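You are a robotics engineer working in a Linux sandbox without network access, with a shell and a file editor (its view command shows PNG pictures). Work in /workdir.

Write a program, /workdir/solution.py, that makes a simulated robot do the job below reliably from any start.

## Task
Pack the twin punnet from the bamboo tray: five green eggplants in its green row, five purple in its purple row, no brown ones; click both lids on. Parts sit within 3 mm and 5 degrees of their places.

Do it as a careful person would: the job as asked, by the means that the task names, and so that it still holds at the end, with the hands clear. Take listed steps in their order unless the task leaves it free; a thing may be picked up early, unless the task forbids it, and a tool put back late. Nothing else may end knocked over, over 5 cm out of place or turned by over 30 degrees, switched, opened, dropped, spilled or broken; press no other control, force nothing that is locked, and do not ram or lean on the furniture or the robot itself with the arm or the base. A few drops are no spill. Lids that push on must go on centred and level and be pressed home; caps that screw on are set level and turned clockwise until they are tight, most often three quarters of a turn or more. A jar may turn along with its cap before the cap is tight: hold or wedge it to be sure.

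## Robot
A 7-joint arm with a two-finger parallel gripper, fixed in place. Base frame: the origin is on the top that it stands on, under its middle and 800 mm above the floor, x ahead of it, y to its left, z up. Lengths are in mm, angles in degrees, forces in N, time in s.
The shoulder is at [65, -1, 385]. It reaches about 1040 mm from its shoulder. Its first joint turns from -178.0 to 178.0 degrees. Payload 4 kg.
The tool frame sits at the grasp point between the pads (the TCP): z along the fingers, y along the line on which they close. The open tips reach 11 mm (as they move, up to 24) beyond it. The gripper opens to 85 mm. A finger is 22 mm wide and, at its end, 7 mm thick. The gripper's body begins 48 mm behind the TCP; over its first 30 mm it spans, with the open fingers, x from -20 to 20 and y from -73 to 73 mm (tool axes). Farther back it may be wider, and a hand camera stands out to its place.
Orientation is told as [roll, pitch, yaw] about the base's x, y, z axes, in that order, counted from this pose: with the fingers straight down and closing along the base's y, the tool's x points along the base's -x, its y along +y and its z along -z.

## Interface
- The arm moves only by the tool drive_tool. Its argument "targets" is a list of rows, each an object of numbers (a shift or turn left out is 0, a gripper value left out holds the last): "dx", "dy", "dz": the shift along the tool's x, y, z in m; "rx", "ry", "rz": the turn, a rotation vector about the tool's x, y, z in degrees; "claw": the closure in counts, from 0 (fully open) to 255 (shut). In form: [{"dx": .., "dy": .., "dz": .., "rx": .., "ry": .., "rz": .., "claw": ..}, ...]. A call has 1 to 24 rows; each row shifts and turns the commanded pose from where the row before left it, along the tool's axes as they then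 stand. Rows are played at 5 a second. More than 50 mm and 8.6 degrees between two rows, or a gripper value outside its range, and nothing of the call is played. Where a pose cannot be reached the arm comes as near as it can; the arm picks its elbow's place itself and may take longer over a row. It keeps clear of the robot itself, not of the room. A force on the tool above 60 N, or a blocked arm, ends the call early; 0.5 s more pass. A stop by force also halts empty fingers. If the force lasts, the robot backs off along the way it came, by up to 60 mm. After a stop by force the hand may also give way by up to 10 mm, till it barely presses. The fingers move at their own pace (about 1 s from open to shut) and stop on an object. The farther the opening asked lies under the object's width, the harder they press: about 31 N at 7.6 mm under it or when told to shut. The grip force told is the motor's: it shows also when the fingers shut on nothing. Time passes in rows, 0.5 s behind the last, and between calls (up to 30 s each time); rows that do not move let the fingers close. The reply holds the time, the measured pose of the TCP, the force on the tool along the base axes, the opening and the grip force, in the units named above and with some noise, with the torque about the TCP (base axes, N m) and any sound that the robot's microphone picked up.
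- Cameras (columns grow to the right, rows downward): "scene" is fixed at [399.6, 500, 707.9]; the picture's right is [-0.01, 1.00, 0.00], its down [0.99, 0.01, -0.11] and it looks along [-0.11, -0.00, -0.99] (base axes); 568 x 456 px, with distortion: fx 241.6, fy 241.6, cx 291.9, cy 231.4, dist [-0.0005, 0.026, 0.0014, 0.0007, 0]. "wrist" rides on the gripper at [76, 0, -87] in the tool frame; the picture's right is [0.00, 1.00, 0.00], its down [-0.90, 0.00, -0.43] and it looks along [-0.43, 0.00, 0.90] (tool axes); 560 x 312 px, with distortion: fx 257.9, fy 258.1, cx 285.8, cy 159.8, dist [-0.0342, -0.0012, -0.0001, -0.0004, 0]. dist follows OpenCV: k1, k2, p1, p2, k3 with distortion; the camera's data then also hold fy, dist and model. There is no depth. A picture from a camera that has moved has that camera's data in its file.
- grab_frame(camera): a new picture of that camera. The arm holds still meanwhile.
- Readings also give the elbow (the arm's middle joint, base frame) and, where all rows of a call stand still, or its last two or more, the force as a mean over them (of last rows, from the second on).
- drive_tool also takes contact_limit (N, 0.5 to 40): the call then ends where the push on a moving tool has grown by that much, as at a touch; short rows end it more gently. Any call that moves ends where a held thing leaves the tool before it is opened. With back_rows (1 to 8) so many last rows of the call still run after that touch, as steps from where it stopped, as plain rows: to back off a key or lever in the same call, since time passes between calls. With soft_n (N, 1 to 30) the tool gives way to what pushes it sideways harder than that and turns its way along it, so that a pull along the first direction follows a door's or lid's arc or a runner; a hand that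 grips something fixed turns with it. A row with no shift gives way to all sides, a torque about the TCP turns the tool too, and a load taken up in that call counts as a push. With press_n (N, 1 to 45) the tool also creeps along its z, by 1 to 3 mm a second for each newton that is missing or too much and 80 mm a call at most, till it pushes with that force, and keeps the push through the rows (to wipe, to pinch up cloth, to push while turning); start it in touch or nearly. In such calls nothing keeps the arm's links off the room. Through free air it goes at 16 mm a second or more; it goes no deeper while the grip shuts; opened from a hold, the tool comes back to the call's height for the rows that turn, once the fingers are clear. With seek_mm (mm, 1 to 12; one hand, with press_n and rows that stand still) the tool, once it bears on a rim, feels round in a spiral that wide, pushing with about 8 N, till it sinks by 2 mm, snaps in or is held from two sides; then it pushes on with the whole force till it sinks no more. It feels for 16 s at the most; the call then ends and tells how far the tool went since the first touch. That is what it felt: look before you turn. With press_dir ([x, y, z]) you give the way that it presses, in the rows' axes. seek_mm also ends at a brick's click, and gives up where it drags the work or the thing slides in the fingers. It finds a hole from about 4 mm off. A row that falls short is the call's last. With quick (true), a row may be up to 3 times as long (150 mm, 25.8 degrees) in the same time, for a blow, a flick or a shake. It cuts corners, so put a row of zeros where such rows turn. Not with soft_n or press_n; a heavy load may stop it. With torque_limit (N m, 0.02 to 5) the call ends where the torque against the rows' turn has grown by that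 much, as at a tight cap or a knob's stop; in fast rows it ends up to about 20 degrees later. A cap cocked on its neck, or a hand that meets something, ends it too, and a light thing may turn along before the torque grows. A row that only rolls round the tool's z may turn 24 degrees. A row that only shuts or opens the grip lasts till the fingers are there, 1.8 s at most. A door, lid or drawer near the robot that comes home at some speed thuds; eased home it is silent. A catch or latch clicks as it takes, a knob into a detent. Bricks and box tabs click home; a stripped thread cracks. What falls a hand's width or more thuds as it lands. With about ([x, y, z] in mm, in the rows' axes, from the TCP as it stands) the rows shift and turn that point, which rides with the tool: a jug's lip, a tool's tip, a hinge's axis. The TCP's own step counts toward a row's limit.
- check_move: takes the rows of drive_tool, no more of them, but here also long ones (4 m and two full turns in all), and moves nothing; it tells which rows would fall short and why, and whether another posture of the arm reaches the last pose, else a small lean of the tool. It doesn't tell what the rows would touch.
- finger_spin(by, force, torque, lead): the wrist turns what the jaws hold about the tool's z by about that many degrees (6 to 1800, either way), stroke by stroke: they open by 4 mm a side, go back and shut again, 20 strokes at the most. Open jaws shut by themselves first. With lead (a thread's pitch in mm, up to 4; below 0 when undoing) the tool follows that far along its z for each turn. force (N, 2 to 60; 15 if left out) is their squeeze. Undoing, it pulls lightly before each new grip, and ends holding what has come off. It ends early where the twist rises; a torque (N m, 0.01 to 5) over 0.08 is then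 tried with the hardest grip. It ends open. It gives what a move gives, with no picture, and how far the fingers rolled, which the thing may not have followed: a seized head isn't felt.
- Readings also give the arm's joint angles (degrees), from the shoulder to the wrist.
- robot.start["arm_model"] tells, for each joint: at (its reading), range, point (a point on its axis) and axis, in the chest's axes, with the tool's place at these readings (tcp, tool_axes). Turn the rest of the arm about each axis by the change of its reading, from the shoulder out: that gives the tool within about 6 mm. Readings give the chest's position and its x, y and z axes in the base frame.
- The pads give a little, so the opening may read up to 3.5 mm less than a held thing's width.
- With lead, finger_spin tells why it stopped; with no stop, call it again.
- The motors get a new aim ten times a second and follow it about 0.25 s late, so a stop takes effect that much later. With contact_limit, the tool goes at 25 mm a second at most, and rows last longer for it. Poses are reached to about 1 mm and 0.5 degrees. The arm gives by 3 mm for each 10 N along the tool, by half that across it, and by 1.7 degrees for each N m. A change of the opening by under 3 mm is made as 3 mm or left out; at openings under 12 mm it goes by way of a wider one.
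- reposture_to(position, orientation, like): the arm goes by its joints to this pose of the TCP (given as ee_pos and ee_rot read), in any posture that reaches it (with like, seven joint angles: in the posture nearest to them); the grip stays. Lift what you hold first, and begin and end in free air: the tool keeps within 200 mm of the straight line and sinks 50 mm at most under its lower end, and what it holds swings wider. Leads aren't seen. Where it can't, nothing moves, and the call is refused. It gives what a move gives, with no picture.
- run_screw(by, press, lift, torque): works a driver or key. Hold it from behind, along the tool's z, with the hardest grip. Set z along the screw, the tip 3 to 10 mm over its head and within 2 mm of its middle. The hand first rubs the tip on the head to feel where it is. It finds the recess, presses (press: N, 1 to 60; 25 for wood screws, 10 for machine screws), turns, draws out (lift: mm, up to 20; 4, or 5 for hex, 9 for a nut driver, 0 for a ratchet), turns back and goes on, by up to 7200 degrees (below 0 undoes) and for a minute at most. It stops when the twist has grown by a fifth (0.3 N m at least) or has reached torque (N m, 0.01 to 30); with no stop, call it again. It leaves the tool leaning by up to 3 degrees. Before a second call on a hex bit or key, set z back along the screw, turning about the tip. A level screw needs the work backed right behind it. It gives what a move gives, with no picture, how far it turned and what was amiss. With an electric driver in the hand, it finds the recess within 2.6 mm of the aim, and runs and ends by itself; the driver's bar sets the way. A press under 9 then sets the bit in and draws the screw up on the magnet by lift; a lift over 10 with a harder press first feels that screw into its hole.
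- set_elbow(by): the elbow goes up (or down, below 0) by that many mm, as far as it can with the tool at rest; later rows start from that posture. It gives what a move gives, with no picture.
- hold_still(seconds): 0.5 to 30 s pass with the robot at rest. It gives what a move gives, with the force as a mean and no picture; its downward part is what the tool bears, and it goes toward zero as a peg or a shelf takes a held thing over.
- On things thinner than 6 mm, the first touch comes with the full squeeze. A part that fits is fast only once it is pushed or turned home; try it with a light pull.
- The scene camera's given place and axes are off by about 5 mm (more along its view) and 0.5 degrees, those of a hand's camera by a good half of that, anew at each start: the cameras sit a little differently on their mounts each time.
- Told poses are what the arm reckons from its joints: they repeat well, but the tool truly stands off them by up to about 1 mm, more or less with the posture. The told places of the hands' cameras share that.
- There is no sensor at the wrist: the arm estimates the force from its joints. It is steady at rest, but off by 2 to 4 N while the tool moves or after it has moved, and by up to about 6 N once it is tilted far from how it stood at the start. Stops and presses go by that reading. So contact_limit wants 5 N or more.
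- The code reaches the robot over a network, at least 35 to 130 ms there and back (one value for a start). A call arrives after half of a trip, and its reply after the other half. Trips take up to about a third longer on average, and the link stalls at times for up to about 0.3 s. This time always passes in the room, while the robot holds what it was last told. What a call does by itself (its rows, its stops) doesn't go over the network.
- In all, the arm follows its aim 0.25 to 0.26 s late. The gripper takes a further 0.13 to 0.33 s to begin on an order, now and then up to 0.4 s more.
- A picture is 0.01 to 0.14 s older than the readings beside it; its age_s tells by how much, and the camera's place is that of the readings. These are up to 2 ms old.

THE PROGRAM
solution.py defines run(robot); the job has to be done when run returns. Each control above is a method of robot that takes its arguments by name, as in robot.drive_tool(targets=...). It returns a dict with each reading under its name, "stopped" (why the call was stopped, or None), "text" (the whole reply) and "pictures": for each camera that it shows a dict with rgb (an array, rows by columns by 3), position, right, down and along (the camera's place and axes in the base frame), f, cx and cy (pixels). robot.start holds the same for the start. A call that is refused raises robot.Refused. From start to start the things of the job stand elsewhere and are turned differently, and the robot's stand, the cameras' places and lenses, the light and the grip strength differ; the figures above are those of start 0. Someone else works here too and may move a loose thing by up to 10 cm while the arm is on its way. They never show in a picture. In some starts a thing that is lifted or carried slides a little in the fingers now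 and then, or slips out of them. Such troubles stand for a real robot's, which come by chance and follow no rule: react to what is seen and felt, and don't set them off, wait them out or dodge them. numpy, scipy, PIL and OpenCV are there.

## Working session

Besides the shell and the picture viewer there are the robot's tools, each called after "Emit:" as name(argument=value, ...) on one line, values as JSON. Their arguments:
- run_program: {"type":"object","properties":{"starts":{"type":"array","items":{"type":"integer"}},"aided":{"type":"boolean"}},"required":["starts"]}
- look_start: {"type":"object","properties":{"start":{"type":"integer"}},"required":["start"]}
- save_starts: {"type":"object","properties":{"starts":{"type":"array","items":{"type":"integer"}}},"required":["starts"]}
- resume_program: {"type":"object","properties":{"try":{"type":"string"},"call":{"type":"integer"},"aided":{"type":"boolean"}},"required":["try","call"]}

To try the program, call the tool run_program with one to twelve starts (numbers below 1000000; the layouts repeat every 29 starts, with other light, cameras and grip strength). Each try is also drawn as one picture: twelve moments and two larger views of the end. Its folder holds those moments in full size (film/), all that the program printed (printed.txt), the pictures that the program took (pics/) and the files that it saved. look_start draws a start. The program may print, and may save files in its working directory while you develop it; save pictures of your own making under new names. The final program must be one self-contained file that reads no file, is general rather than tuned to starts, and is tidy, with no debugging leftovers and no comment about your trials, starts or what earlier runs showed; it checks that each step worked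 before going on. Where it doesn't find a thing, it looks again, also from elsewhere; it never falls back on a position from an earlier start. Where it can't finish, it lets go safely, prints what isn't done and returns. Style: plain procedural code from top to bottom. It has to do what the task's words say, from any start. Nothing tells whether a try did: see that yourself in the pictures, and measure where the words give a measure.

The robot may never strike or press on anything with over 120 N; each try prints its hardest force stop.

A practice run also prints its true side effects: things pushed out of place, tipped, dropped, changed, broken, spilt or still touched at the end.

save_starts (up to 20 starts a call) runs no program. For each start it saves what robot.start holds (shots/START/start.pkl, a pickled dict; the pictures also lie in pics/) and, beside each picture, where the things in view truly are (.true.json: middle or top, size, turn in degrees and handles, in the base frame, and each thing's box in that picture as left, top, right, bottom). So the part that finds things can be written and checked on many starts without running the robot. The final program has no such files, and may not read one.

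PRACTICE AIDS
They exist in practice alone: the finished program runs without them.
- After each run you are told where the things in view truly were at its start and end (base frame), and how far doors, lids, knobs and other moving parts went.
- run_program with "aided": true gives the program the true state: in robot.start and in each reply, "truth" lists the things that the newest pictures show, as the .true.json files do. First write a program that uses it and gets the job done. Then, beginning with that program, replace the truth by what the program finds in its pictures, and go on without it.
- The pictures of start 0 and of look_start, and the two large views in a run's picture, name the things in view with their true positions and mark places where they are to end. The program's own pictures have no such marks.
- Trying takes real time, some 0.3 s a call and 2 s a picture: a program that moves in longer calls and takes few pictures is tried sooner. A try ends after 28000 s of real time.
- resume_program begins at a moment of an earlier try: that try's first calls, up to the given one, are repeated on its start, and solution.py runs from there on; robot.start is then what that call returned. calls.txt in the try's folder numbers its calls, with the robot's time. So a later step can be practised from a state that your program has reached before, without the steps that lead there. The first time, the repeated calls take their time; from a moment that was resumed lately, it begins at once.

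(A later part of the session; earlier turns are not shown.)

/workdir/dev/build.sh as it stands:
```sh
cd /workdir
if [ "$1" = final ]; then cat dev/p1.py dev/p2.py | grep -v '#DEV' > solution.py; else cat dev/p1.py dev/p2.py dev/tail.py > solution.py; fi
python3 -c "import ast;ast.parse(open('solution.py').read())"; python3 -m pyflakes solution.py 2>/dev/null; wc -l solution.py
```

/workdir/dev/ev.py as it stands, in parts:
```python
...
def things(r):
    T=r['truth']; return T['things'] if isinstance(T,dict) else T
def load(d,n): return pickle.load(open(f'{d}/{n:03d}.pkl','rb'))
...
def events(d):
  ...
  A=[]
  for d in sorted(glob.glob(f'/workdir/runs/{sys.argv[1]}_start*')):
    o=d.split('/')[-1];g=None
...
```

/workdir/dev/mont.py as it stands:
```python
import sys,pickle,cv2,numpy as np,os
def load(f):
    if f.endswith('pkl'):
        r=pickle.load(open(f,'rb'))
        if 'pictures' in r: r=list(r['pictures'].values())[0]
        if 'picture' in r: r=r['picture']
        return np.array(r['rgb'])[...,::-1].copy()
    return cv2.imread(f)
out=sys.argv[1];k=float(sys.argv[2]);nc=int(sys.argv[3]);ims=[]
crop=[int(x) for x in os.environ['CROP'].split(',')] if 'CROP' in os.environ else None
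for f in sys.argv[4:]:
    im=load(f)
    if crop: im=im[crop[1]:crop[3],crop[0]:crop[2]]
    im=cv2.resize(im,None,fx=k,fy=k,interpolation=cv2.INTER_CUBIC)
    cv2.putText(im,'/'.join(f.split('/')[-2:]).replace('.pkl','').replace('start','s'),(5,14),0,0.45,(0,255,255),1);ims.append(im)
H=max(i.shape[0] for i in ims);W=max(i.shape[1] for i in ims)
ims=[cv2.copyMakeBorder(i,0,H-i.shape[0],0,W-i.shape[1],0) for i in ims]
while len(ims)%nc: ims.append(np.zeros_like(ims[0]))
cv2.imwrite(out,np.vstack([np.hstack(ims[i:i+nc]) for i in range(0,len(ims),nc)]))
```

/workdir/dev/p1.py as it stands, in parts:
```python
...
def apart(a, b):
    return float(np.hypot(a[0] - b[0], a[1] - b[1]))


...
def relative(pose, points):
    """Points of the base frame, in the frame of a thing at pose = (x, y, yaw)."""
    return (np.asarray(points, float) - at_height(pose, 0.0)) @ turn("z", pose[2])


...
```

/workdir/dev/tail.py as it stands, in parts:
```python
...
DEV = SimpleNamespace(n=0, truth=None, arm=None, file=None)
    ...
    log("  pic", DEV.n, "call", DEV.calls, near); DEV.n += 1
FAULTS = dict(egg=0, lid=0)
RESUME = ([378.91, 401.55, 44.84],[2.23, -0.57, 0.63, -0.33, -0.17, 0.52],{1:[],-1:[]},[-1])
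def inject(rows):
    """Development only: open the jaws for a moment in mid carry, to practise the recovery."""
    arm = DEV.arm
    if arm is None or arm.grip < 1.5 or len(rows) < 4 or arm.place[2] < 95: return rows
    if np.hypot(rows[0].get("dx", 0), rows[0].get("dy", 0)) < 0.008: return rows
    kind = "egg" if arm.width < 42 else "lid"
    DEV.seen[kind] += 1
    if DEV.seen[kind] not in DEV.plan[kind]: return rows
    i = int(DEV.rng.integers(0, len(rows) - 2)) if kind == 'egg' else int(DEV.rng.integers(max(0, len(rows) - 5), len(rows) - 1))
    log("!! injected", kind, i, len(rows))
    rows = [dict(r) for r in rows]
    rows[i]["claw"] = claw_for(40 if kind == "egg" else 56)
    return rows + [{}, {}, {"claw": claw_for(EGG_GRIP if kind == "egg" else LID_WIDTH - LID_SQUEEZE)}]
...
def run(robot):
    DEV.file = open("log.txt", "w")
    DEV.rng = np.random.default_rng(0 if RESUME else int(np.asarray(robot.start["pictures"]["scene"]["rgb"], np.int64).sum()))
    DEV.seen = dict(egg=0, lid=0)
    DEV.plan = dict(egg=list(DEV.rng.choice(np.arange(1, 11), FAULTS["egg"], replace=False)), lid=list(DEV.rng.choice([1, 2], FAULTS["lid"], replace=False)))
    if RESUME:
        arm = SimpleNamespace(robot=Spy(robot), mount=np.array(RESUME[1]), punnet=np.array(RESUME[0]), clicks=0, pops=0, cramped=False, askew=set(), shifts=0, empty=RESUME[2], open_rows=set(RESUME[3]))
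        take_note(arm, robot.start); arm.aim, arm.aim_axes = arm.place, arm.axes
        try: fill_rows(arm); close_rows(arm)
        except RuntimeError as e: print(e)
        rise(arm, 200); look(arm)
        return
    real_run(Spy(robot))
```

Emit:
resume_program(try="038_start196", call=273, aided=true)

```text
start 196: the program ran to its end; ended at 485 s after 85 calls; force stops 0; side effects: none; picture: runs/041_start196/film.png
truly, at the start (base frame, mm): trimmed eggplant middle [515.0, 616.0, 24.0], turned 12.0 degrees; trimmed eggplant middle [476.0, 577.0, 24.0], turned 151.0 degrees; trimmed eggplant middle [437.0, 536.0, 24.0], turned -23.0 degrees; trimmed eggplant middle [518.0, 536.0, 24.0], turned 46.0 degrees; trimmed eggplant middle [478.0, 495.0, 24.0], turned 38.0 degrees; trimmed eggplant middle [604.0, 533.0, 24.0], turned -103.0 degrees; trimmed eggplant middle [561.0, 494.0, 24.0], turned -50.0 degrees; trimmed eggplant middle [519.0, 449.0, 24.0], turned 124.0 degrees; trimmed eggplant middle [600.0, 453.0, 24.0], turned -164.0 degrees; trimmed eggplant middle [560.0, 412.0, 24.0], turned -137.0 degrees; punnet lid middle [277.0, 346.0, 21.0], turned -136.0 degrees; punnet lid middle [243.0, 196.0, 21.0], turned -116.0 degrees; twin punnet middle [379.0, 403.0, 18.0], turned -135.0 degrees
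truly, at the end (base frame, mm): trimmed eggplant middle [341.0, 485.0, 31.0], turned 93.0 degrees; trimmed eggplant middle [357.0, 381.0, 31.0], turned 151.0 degrees; trimmed eggplant middle [460.0, 364.0, 31.0], turned -23.0 degrees; trimmed eggplant middle [326.0, 412.0, 31.0], turned 46.0 degrees; trimmed eggplant middle [431.0, 394.0, 31.0], turned 38.0 degrees; trimmed eggplant middle [296.0, 441.0, 31.0], turned -13.0 degrees; trimmed eggplant middle [371.0, 455.0, 31.0], turned -50.0 degrees; trimmed eggplant middle [416.0, 321.0, 31.0], turned 122.0 degrees; trimmed eggplant middle [400.0, 425.0, 31.0], turned -164.0 degrees; trimmed eggplant middle [386.0, 350.0, 31.0], turned -137.0 degrees; punnet lid middle [401.0, 425.0, 39.0], turned -135.0 degrees; punnet lid middle [357.0, 381.0, 39.0], turned 45.0 degrees; twin punnet middle [379.0, 403.0, 18.0], turned -135.0 degrees; bamboo tray middle [539.0, 513.0, 8.0], turned -135.0 degrees; spoiled eggplant middle [560.0, 576.0, 24.0], turned 145.0 degrees; spoiled eggplant middle [642.0, 492.0, 24.0], turned 174.0 degrees
truly, parts that move: scale needle turns from -60 (shut) to 410 (open) degrees: -0 at the start, -0 to -0 on the way, -0 at the end
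```

```bash
cd /workdir; cut -c1-190 runs/041_start196/log.txt | sed 's/; the commanded.*//' | sed -n 1,62p; python3 dev/mont.py dev/a.png 0.6 4 runs/041_start196/00[4-9].pkl runs/041_start196/01[0-5].pkl
```

```text
  move [356.9 379.7 134. ] [-0.3  0.   0.1] [ 0.2  0.2 -0.3] 68.00 [-0.6 -0.5 -1.1] None J [ 30  50 -36  98  39  46  51]
  pic 0 call 2 []
lid on row None
  move [316.4 223.4 266.4] [-0.1 -0.3  0.1] [-0.1  0.3 -0.2] 84.80 [-0.8  0.2 -1.6] None J [-25  42 -70 113  17  53  84]
  pic 1 call 4 
stickers []
  move [289.6 312.8 295.3] [-0.5 -0.5 -0.3] [ 0.3 -0.1  0.1] 84.80 [-0.8 -0.2 -0.4] None J [ 28  22 -33 106  14  56 -23]
  pic 2 call 6 
stickers []
  move [200.4 340.  266.4] [0.2 0.  0.3] [-0.2 -0.2 -0.1] 85.30 [ 1.   0.1 -0.2] None J [  84   28    0  103   21   66 -140]
  pic 3 call 8 
stickers []
tipped 0.73 [286. 285.  41.] 64
== tipped [286. 285.  41.] [0.4 0.9 0. ]
  move [378.9 401.6 230. ] [ 0.3 -0.4 -0.2] [ 0.  -0.1  0.2] 84.80 [-0.3 -0.1 -1.4] None J [  48   38   -6   88    4   55 -100]
  move [378.9 401.6 230. ] [-0.4 -0.1 -0.2] [-0.1 -0.1  0.1] 85.30 [-0.4 -0.8 -2.1] None J [ 22  50 -56  86  44  67  68]
  move [298.7 278.8 155.1] [-0.2 -0.9  0.3] [ 0.1 -0.   0. ] 68.00 [-0.8 -1.1 -1.6] None J [-14  76 -68 100  29  62  96]
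  move [298.7 278.8  70.1] [-0.5 -0.3 -0. ] [ 0.1 -0.1  0. ] 68.00 [-0.5 -1.6 -1.9] None J [-12  84 -62  98  35  56  99]
  pic 4 call 14 []
  sink 45.14 [298.2 278.5  44.2] 68.00 [-0.5 -0.9 -1.9] 0 
lid gripped [299.1 278.2  45.4] [44.7, 49.6, 54.8, 48.7, 48.7, 48.7] 2.90
  move [298.6 278.7 181.5] [-0.4 -0.6  0.6] [ 0.1 -0.1  0. ] 48.70 [ 0.2 -1.1 -3. ] None J [-14  73 -70 100  26  64  95]
  move [263.9 295.8 181.5] [ 0.2 -0.5  0.2] [-0. -0.  0.] 48.70 [1.2 0.1 1.5] None J [ 68  47 -30 117  63  73  10]
  move [263.9 295.8 137.6] [ 0.3 -0.5 -0.1] [ 0.  -0.  -0.1] 48.70 [ 0.5  0.2 -0.1] None J [ 69  54 -28 117  67  70   4]
  sink 123.64 [264.  295.3 125.5] 49.10 [1.8 0.  4.1] 0 
swivelled True 49.10 3.10
  pic 5 call 27 []
  move [225.8 314.3 166.1] [-0.1 -0.3 -0.1] [ 0.1 -0.2  0.1] 68.00 [ 0.6 -0.5 -0.5] None J [ 73  51 -31 113  61  75   7]
  move [225.8 314.2 293. ] [-0.4  0.   0.7] [-0.  -0.1 -0. ] 68.00 [ 1.5 -0.2 -0.3] None J [ 69  35 -37 109  52  86  22]
  move [225.7 314.2 293.2] [ 0.2 -0.2  0.9] [ 0.   0.1 -0.2] 68.00 [ 0.1 -0.9 -1.9] None J [ 20  24 -55 111  23  57  68]
  move [352.6 252.5 293. ] [ 0.2 -0.5 -0.4] [-0.4  0.1 -0.1] 68.00 [-0.4 -0.6 -2.2] None J [ 13  40  -8  89 -25  86 -37]
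  move [352.6 252.5 175.1] [-0.  -0.  -0.7] [-0.2 -0.1  0.3] 68.00 [-0.2 -0.8 -2.5] None J [ 13  52  -8  92 -26  72 -30]
  pic 6 call 35 
standing [-0.3  0.1  0.5]
  move [308.5 273.8 125.6] [-0.8  0.3  0.3] [ 0.1 -0.   0. ] 68.00 [-1.  -0.8 -1.6] None J [ 15  56 -10 100 -28  60 -28]
lid gripped [308.8 274.1 126.4] [45.6, 51.7, 48.3, 48.7, 48.7] 2.70
  move [308.2 273.9 181.5] [ 0.4 -0.1  0.2] [-0. -0.  0.] 48.70 [-0.3 -1.3 -2.4] None J [ 15  49 -11 100 -27  66 -31]
  move [273.3 291.2 181.5] [0.1 0.5 0.1] [0.  0.1 0.4] 48.70 [ 1.3 -0.7  0.4] None J [ 110   46   32  119   31   41 -137]
  move [273.3 291.2  57.1] [-0.7  0.2 -0.5] [0.  0.  0.3] 48.70 [ 0.6 -0.4 -1.1] None J [ 109   65   30  116   30   27 -146]
  sink 43.14 [273.6 291.4  44.7] 48.70 [ 1.4 -0.8  4.1] 0 
swivelled True 48.70 3.50
  pic 7 call 47 [('lid', [286.0, 285.0, 21.0], 64.0, 0)]
  move [235.  309.9  85.6] [0.1 0.  0.6] [-0.1 -0.1 -0.1] 68.90 [ 0.9 -0.6  0.3] None J [ 109   59   23  114   32   38 -149]
  move [235.  309.9 293. ] [ 1.  -0.1  0.4] [-0.2 -0.2  0. ] 68.90 [-0.9 -0.9 -0.8] None J [  96   29    5  111   39   70 -141]
  move [235.3 309.9 293.1] [-0.5  0.  -0.8] [ 0.2 -0.  -0.1] 68.90 [ 0.4 -1.4 -1.8] None J [ 49  15 -14 112   5  53 -91]
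  move [356.9 379.7 134. ] [0.2 0.  0.5] [ 0.1 -0.1 -0.2] 68.90 [ 0.   0.1 -0.8] None J [ 26  52 -44  97  46  50  45]
  pic 8 call 53 [('ant', [357.0, 382.0, 31.0], 151.0, 3)]
lid on row None
  move [316.4 223.4 266.4] [ 0.3 -0.1  0.6] [-0.3  0.1  0.1] 85.30 [ 1.2 -0.3 -2.6] None J [-26  46 -76 113  24  55  77]
  pic 9 call 55 
stickers [[-149.0, -18.0, 41.0]]
== lid -1 [286.  283.4  41. ] (-90, 0, 0)
  move [286.  283.4 161. ] [-0.6  0.3  0.3] [ 0.1 -0.  -0.2] 68.50 [-0.9 -0.7 -1.5] None J [ 17  42 -51 120  50  43  53]
  move [286.  283.4  96. ] [-0.1 -0.   0.1] [ 0.1  0.1 -0.1] 68.50 [-0.1 -0.6 -1.2] None J [ 23  49 -41 122  63  34  43]
  pic 10 call 58 [('lid', [286.0, 285.0, 21.0], 64.0, 0)]
lid rough [1.2 0.6 0.7] [ 0.7  0.2 -0.1]
lid seen [1.6 0.4 0. ] [0.  0.  0.1]
  move [287.6 283.8  76. ] [-0.4 -0.2  0.1] [ 0.1 -0.  -0.1] 68.50 [ 0.1 -0.9 -0.5] None J [ 25  51 -38 122  66  32  40]
  sink 51.00 [287.4 284.1  50.4] 68.50 [-0.5 -0.3  0. ] 0 
lid gripped [287.4 284.3  51. ] [46.8, 47.7, 47.7, 47.7] 4.90
  pic 11 call 66 [('lid', [286.0, 285.0, 21.0], 64.0, 0)]
  move [287.5 283.8 122. ] [-0.3  0.2  0.1] [-0.   0.1  0. ] 47.70 [-0.3 -0.6 -2.2] None J [ 20  46 -45 121  57  37  48]
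```

View /workdir/dev/a.png

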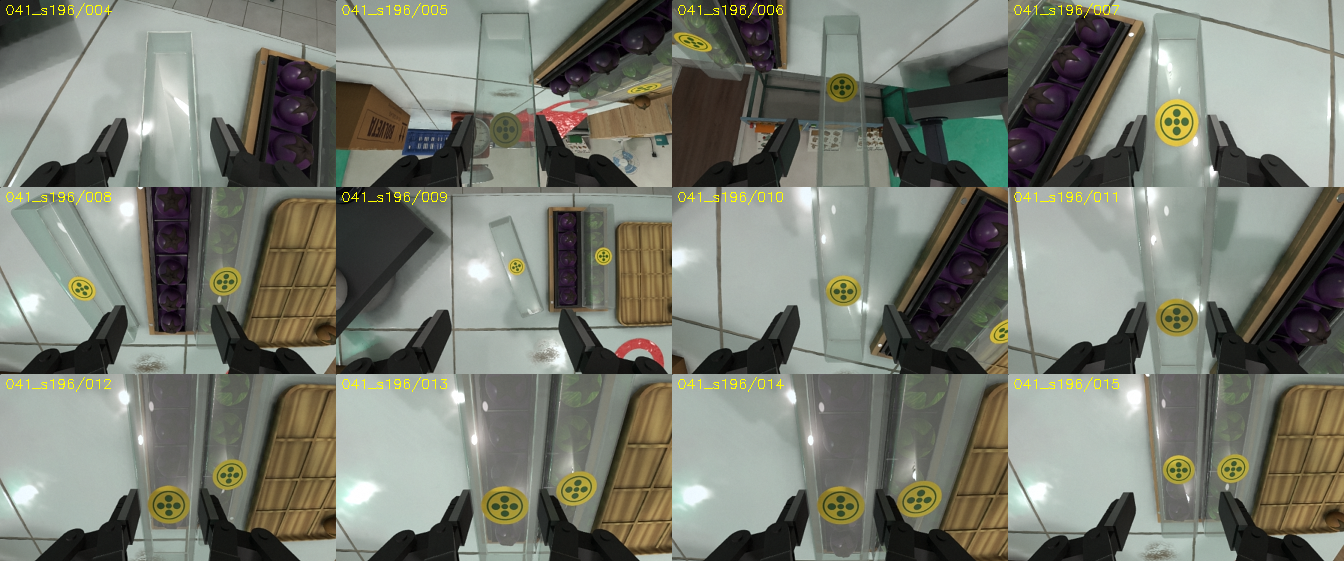

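```bash
cd /workdir; cat > dev/setres.py <<'E'
import sys,re; sys.path.insert(0,'/workdir/dev')
from ev import *
t=open('/workdir/dev/tail.py').read()
if len(sys.argv)>2:
    r=load('/workdir/runs/'+sys.argv[1],int(sys.argv[2]))
    v=f"({r['punnet'].round(2).tolist()},{r['mount'].round(2).tolist()},{{1:[],-1:[]}},{sys.argv[3]})"
else: v='None'
open('/workdir/dev/tail.py','w').write(re.sub(r"RESUME = .*","RESUME = "+v,t,count=1)); print(v)
E
python3 dev/setres.py 016_start120 115 '[1,-1]'; sh dev/build.sh
```

```text
([379.34, 332.0, 45.01],[-0.72, -0.28, -1.25, 0.12, 0.38, -0.15],{1:[],-1:[]},[1,-1])
1354 solution.py
```

Emit:
resume_program(try="016_start120", call=441, aided=true)

```text
start 120: the program ran to its end; ended at 689 s after 135 calls; force stops 0; side effects: none; picture: runs/042_start120/film.png
truly, at the start (base frame, mm): trimmed eggplant middle [504.0, 547.0, 24.0], turned 10.0 degrees; trimmed eggplant middle [464.0, 510.0, 24.0], turned 150.0 degrees; trimmed eggplant middle [424.0, 469.0, 24.0], turned -25.0 degrees; trimmed eggplant middle [506.0, 468.0, 24.0], turned 44.0 degrees; trimmed eggplant middle [464.0, 428.0, 24.0], turned 36.0 degrees; trimmed eggplant middle [591.0, 462.0, 24.0], turned -105.0 degrees; trimmed eggplant middle [547.0, 424.0, 24.0], turned -52.0 degrees; trimmed eggplant middle [503.0, 381.0, 24.0], turned 122.0 degrees; trimmed eggplant middle [584.0, 382.0, 24.0], turned -165.0 degrees; trimmed eggplant middle [544.0, 343.0, 24.0], turned -139.0 degrees; punnet lid middle [273.0, 255.0, 21.0], turned -131.0 degrees; punnet lid middle [219.0, 152.0, 21.0], turned -133.0 degrees
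truly, at the end (base frame, mm): trimmed eggplant middle [342.0, 415.0, 31.0], turned 10.0 degrees; trimmed eggplant middle [359.0, 312.0, 31.0], turned 149.0 degrees; trimmed eggplant middle [432.0, 326.0, 31.0], turned -25.0 degrees; trimmed eggplant middle [328.0, 342.0, 31.0], turned 45.0 degrees; trimmed eggplant middle [462.0, 296.0, 31.0], turned 37.0 degrees; trimmed eggplant middle [297.0, 371.0, 31.0], turned -106.0 degrees; trimmed eggplant middle [371.0, 385.0, 31.0], turned -52.0 degrees; trimmed eggplant middle [387.0, 279.0, 26.0], turned 132.0 degrees; trimmed eggplant middle [401.0, 356.0, 31.0], turned -165.0 degrees; trimmed eggplant middle [417.0, 252.0, 31.0], turned -94.0 degrees; punnet lid middle [401.0, 355.0, 39.0], turned -135.0 degrees; punnet lid middle [357.0, 311.0, 39.0], turned -135.0 degrees; twin punnet middle [379.0, 333.0, 18.0], turned -135.0 degrees; bamboo tray middle [526.0, 444.0, 8.0], turned -136.0 degrees; spoiled eggplant middle [549.0, 507.0, 24.0], turned 143.0 degrees; spoiled eggplant middle [627.0, 420.0, 24.0], turned 172.0 degrees
```

```bash
cd /workdir; grep -v "^  move.*None J" runs/042_start120/log.txt | cut -c1-150 | sed 's/; the commanded.*//' | sed -n 1,40p; python3 dev/mont.py dev/a.png 0.6 4 runs/042_start120/00[4-9].pkl runs/042_start120/01[0-1].pkl
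```

```text
  pic 0 call 2 [('ant', [400.0, 355.0, 31.0], -165.0, 3)]
lid on row None
  pic 1 call 4 
stickers [[-241.0, -15.0, 41.0]]
  pic 2 call 6 
stickers [[-241.0, -14.0, 41.0]]
  pic 3 call 8 
stickers [[-241.0, -15.0, 41.0]]
tipped 0.74 [276.6 257.3  52.8] 36
== tipped [276.6 257.3  52.8] [0.8 0.6 0. ]
  pic 4 call 13 [('lid', [277.0, 258.0, 27.0], -144.0, 90)]
  sink 56.94 [284.9 246.5  56.8] 68.50 [ 1.6 -1.   1.9] 0 
lid gripped [285.  246.4  57.2] [37.7, 37.7, 37.7] 3.40
  sink 123.64 [301.2 275.6 125.1] 37.70 [ 0.3 -1.3  5.8] 0 
swivelled True 37.70 3.80
  pic 5 call 23 []
  pic 6 call 30 
standing [ -0.   -0.5 -42.2]
  pic 7 call 35 
standing [0.3 0.1 0.1]
lid gripped [262.  277.6 125.7] [47.6, 47.6, 47.6] 3.80
  sink 43.14 [284.2 246.5  46.8] 47.60 [ 0.9 -2.6  2.9] 0 stopped in row 7: the force on the tool changed by as much a
swivelled True 47.60 3.80
  pic 8 call 45 [('lid', [275.0, 260.0, 21.0], -144.0, 0)]
  pic 9 call 51 [('ant', [400.0, 355.0, 31.0], -165.0, 3)]
lid on row None
  pic 10 call 53 
stickers [[-125.0, 22.0, 41.0], [-241.0, -15.0, 41.0]]
== lid 1 [275.6 259.6  41. ] (-90, 0, 0)
  pic 11 call 56 [('lid', [276.0, 260.0, 21.0], -144.0, 0)]
lid rough [ 0.7 -0.3 -0.2] [-0.3  0.1 -0.1]
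lid seen [ 0.6 -0.2  0. ] [ 0.  0. -0.]
  sink 51.00 [276.5 259.1  50.9] 68.50 [-0.3 -1.3  2.2] 0 
lid gripped [276.5 259.1  51.3] [48.4, 48.4, 48.4] 3.80
  pic 12 call 63 [('lid', [276.0, 260.0, 21.0], -144.0, 0)]
  pic 13 call 66 [('ant', [400.0, 355.0, 31.0], -165.0, 3), ('lid', [401.0, 354.0, 89.0], -135.0, 0)]
lid held 50 [ 0.4 -0.2 50.3] [-0.1  0.  -0.3] 48.40 3.00
  pic 14 call 68 [('ant', [400.0, 355.0, 31.0], -165.0, 3), ('lid', [401.0, 355.0, 61.0], -135.0, 0)]
lid held 22 [ 0.3 -0.1 22.5] [-0.1 -0.   0.2] 52.40 15.40
  sink 75.00 [401.8 353.3  75.2] 52.80 [-1.1  0.4  2.4] 0 
```

View /workdir/dev/a.png

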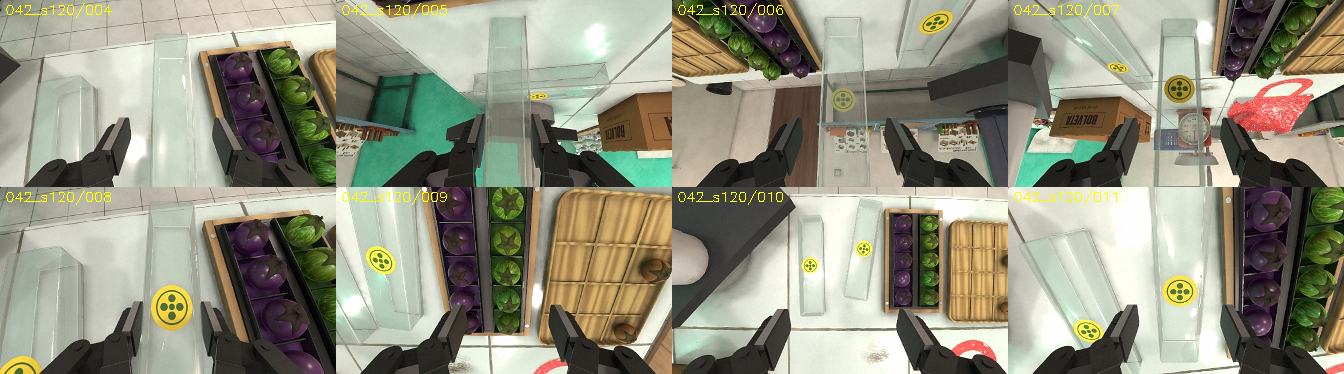

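```bash
cd /workdir; cat > dev/m038.py <<'E'
import numpy as np
D={
197:((504,67,180),[(536,151),(473,66),(535,25),(473,109),(535,-18),(473,152),(535,110),(473,-18),(536,67),(471,25)],[(535,67),(473,67)]),
198:((379,333,-135),[(341,414),(359,312),(461,295),(326,342),(432,326),(297,370),(402,355),(418,252),(371,386),(388,282)],[(401,355),(357,311)]),
201:((379,333,-135),[(341,415),(358,312),(431,325),(326,342),(462,296),(297,372),(371,387),(418,251),(401,356),(386,282)],[(401,355),(357,311)]),
202:((379,333,-135),[(342,414),(358,312),(462,294),(328,341),(433,325),(298,369),(402,354),(419,251),(372,384),(387,282)],[(401,355),(358,311)]),
203:((379,333,-135),[(341,417),(357,311),(461,294),(327,341),(430,325),(296,370),(399,355),(417,251),(371,385),(386,279)],[(401,355),(357,311)]),
204:((379,332,-135),[(340,414),(356,311),(461,294),(326,340),(431,325),(295,370),(370,384),(417,251),(400,355),(386,280)],[(400,354),(357,310)]),
205:((504,-33,180),[(535,50),(472,8),(534,-76),(473,-34),(535,-120),(472,52),(534,8),(472,-76),(535,-34),(472,-119)],[(535,-33),(473,-33)]),
206:((415,368,-135),[(377,450),(394,347),(498,330),(364,377),(467,360),(333,405),(438,390),(453,286),(407,420),(423,316)],[(437,390),(393,346)]),
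207:((380,333,-135),[(341,414),(357,311),(432,325),(328,342),(462,295),(298,370),(372,385),(418,251),(402,356),(387,281)],[(402,355),(358,311)]),
208:((379,333,-135),[(342,414),(329,342),(432,324),(358,311),(462,294),(297,372),(373,385),(388,282),(401,355),(418,251)],[(401,355),(357,311)]),
209:((379,333,-135),[(342,416),(327,341),(432,324),(358,311),(462,294),(297,370),(372,385),(389,281),(402,356),(416,252)],[(401,355),(357,311)]),
}
E
sed -n '/^for s/,$p' dev/m037.py >> dev/m038.py; python3 dev/m038.py
python3 - <<'E'
import sys,glob,pickle,re
sys.path.insert(0,'dev')
from ev import *
print([(t['centre'],t['tilt']) for t in things(load('runs/042_start120',0)) if 'trimmed' in t['name'] and t['tilt']>5])
A=[]
for d in sorted(glob.glob('runs/03[0-6]_*')):
    fs=sorted(glob.glob(d+'/*.pkl'))
    if not fs: continue
    r=pickle.load(open(fs[-1],'rb'))
    if not r['truth'] or open(d+'/printed.txt').read().strip(): continue
    T=things(r); c=[t['centre'] for t in T if 'lid' in t['name'] or 'twin' in t['name']]
    if len(c)<3: continue
    Q=(*np.mean(c,0)[:2],round(r['punnet'][2]/45)*45); last={}
    for tag,n,l in events(d):
        if tag!='check': continue
        rr=load(d,n);p,R=rr['ee'];rel=relative(rr['punnet'],p+60*R[:,0]);key=(int(np.sign(rel[0])),int(np.round(rel[1]/42.5)))
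        v=[float(x) for x in re.findall(r'-?[\d.]+',l)]
        tr=[t for t in things(rr) if 'trimmed' in t['name'] and apart(t['centre'],p+60*R[:,0])<12]
        last[key]=(v[1:3],tr[0]['centre'] if tr else None)
    for t in T:
        if 'trimmed' not in t['name']: continue
        rel=relative(Q,t['centre']);key=(int(np.sign(rel[0])),int(np.round(rel[1]/42.5)))
        if key in last and last[key][1] is not None:
            A.append(np.r_[key,last[key][0],rel[0]-31*key[0],rel[1]-42.5*key[1],(rel-relative(Q,last[key][1]))[:2]])
A=np.array(A);np.set_printoptions(precision=2);print(len(A))
for c in (1,-1):
    B=A[A[:,0]==c];e=B[:,4:6]-B[:,2:4]
    print(c,'seen',B[:,2:4].mean(0),B[:,2:4].std(0),'final',B[:,4:6].mean(0),B[:,4:6].std(0),'final-seen',e.mean(0),e.std(0),'moved',B[:,6:].mean(0),B[:,6:].std(0))
print('seen r',np.percentile(np.linalg.norm(A[:,2:4],axis=1),[50,75,90,97,100]),'final r',np.percentile(np.linalg.norm(A[:,4:6],axis=1),[50,75,90,97,100]),'moved r',np.percentile(np.linalg.norm(A[:,6:],axis=1),[50,75,90,97,100]))
print(A[np.linalg.norm(A[:,4:6],axis=1)>2.2])
E
```

```text
197 True [1.4 1.  0.5 0.5 0.  0.  0.5 0.  1.  2.1] max 2.1 lids [0. 0.]
198 True [1.  2.1 0.2 1.3 1.5 1.2 1.1 1.3 1.  1.3] max 2.1 lids [0.1 0.1]
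201 True [0.2 1.3 0.1 1.3 1.5 0.8 2.  0.8 1.1 1.5] max 2.0 lids [0.1 0.1]
202 True [1.6 1.3 1.3 1.  2.  2.4 1.4 1.8 1.5 1. ] max 2.4 lids [0.1 0.9]
203 True [2.  0.1 0.8 0.1 1.  1.5 1.9 0.2 0.1 2.3] max 2.3 lids [0.1 0.1]
204 True [0.8 1.4 0.2 1.  1.1 2.  0.9 1.  1.4 1.1] max 2.0 lids [0.9 0.1]
205 True [2.  1.8 1.1 1.  2.  1.  1.8 1.1 1.  1.4] max 2.0 lids [0. 0.]
206 True [0.2 1.3 1.  1.3 0.1 1.2 1.1 0.2 0.1 0.1] max 1.3 lids [0.1 0.1]
207 True [1.3 1.1 0.1 0.9 0.2 1.2 0.1 0.2 1.1 1.1] max 1.3 lids [0.1 0.1]
208 True [1.6 2.2 1.3 0.9 1.3 0.8 2.1 1.3 0.1 0.8] max 2.2 lids [0.1 0.1]
209 True [1.5 0.1 1.3 0.9 1.3 1.2 1.1 1.9 1.5 1.6] max 1.9 lids [0.1 0.1]
[([386.0, 279.0, 26.0], 131)]
230
1 seen [ 0.36 -0.31] [0.68 0.75] final [ 0.14 -0.3 ] [0.79 0.81] final-seen [-0.22  0.01] [0.58 0.81] moved [0.31 0.14] [0.58 0.52]
-1 seen [ 0.18 -0.31] [0.75 0.66] final [-0.03 -0.01] [0.86 0.78] final-seen [-0.21  0.29] [0.6  0.63] moved [0.31 0.12] [0.56 0.45]
seen r [0.92 1.27 1.61 1.75 4.95] final r [1.04 1.31 1.59 2.25 3.2 ] moved r [0.5  1.   1.41 1.41 3.61]
[[ 1.   -2.   -0.1  -1.1  -1.   -2.    0.    0.  ]
 [-1.    1.   -1.6  -0.3  -2.23  0.63  0.71  0.71]
 [-1.    2.   -1.4   0.2  -2.47 -0.62  0.    0.  ]
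 [ 1.    2.    0.7  -1.6   0.82 -2.27  0.    0.  ]
 [ 1.   -1.    1.   -0.7   0.82  2.19 -0.71  0.71]
 [ 1.   -2.    0.2  -0.6   2.23  0.85  0.71  0.71]
 [-1.   -2.    0.3  -1.2  -2.94 -1.27 -0.71  2.12]
 [-1.    2.    0.3  -1.7  -0.82 -2.27 -0.71  0.71]]
```

```bash
cd /workdir; python3 dev/setres.py; python3 - <<'E'
t=open('/workdir/dev/tail.py').read()
t=t.replace("FAULTS = dict(egg=0, lid=0)","FAULTS = dict(egg=0, lid=2)")
t=t.replace(" if kind == 'egg' else int(DEV.rng.integers(max(0, len(rows) - 5), len(rows) - 1))","")
t=t.replace("arm.place[2] < 95: return rows","arm.place[2] < 95 or (arm.width > 42 and arm.place[2] > 150): return rows")
t=t.replace('kind = "egg" if arm.width < 42 else "lid"','kind = "egg" if arm.width < 36 else "lid"\n    if kind == "lid" and arm.place[2] > 150: return rows')
t=t.replace('DEV.rng.choice([1, 2], FAULTS["lid"], replace=False)','[1, 3][:FAULTS["lid"]]')
open('/workdir/dev/tail.py','w').write(t)
E
grep -n "def inject" -A 17 dev/tail.py; sh dev/build.sh
```

```text
None
19:def inject(rows):
20-    """Development only: open the jaws for a moment in mid carry, to practise the recovery."""
21-    arm = DEV.arm
22-    if arm is None or arm.grip < 1.5 or len(rows) < 4 or arm.place[2] < 95 or (arm.width > 42 and arm.place[2] > 150): return rows
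23-    if np.hypot(rows[0].get("dx", 0), rows[0].get("dy", 0)) < 0.008: return rows
24-    kind = "egg" if arm.width < 36 else "lid"
25-    if kind == "lid" and arm.place[2] > 150: return rows
26-    DEV.seen[kind] += 1
27-    if DEV.seen[kind] not in DEV.plan[kind]: return rows
28-    i = int(DEV.rng.integers(0, len(rows) - 2))
29-    log("!! injected", kind, i, len(rows))
30-    rows = [dict(r) for r in rows]
31-    rows[i]["claw"] = claw_for(40 if kind == "egg" else 56)
32-    return rows + [{}, {}, {"claw": claw_for(EGG_GRIP if kind == "egg" else LID_WIDTH - LID_SQUEEZE)}]
33-class Spy:
34-    def __init__(s, r): s.r = r; s.start = r.start; s.Refused = r.Refused; DEV.calls = 0
35-    def __getattr__(s, name):
36-        def f(**k):
1355 solution.py
```

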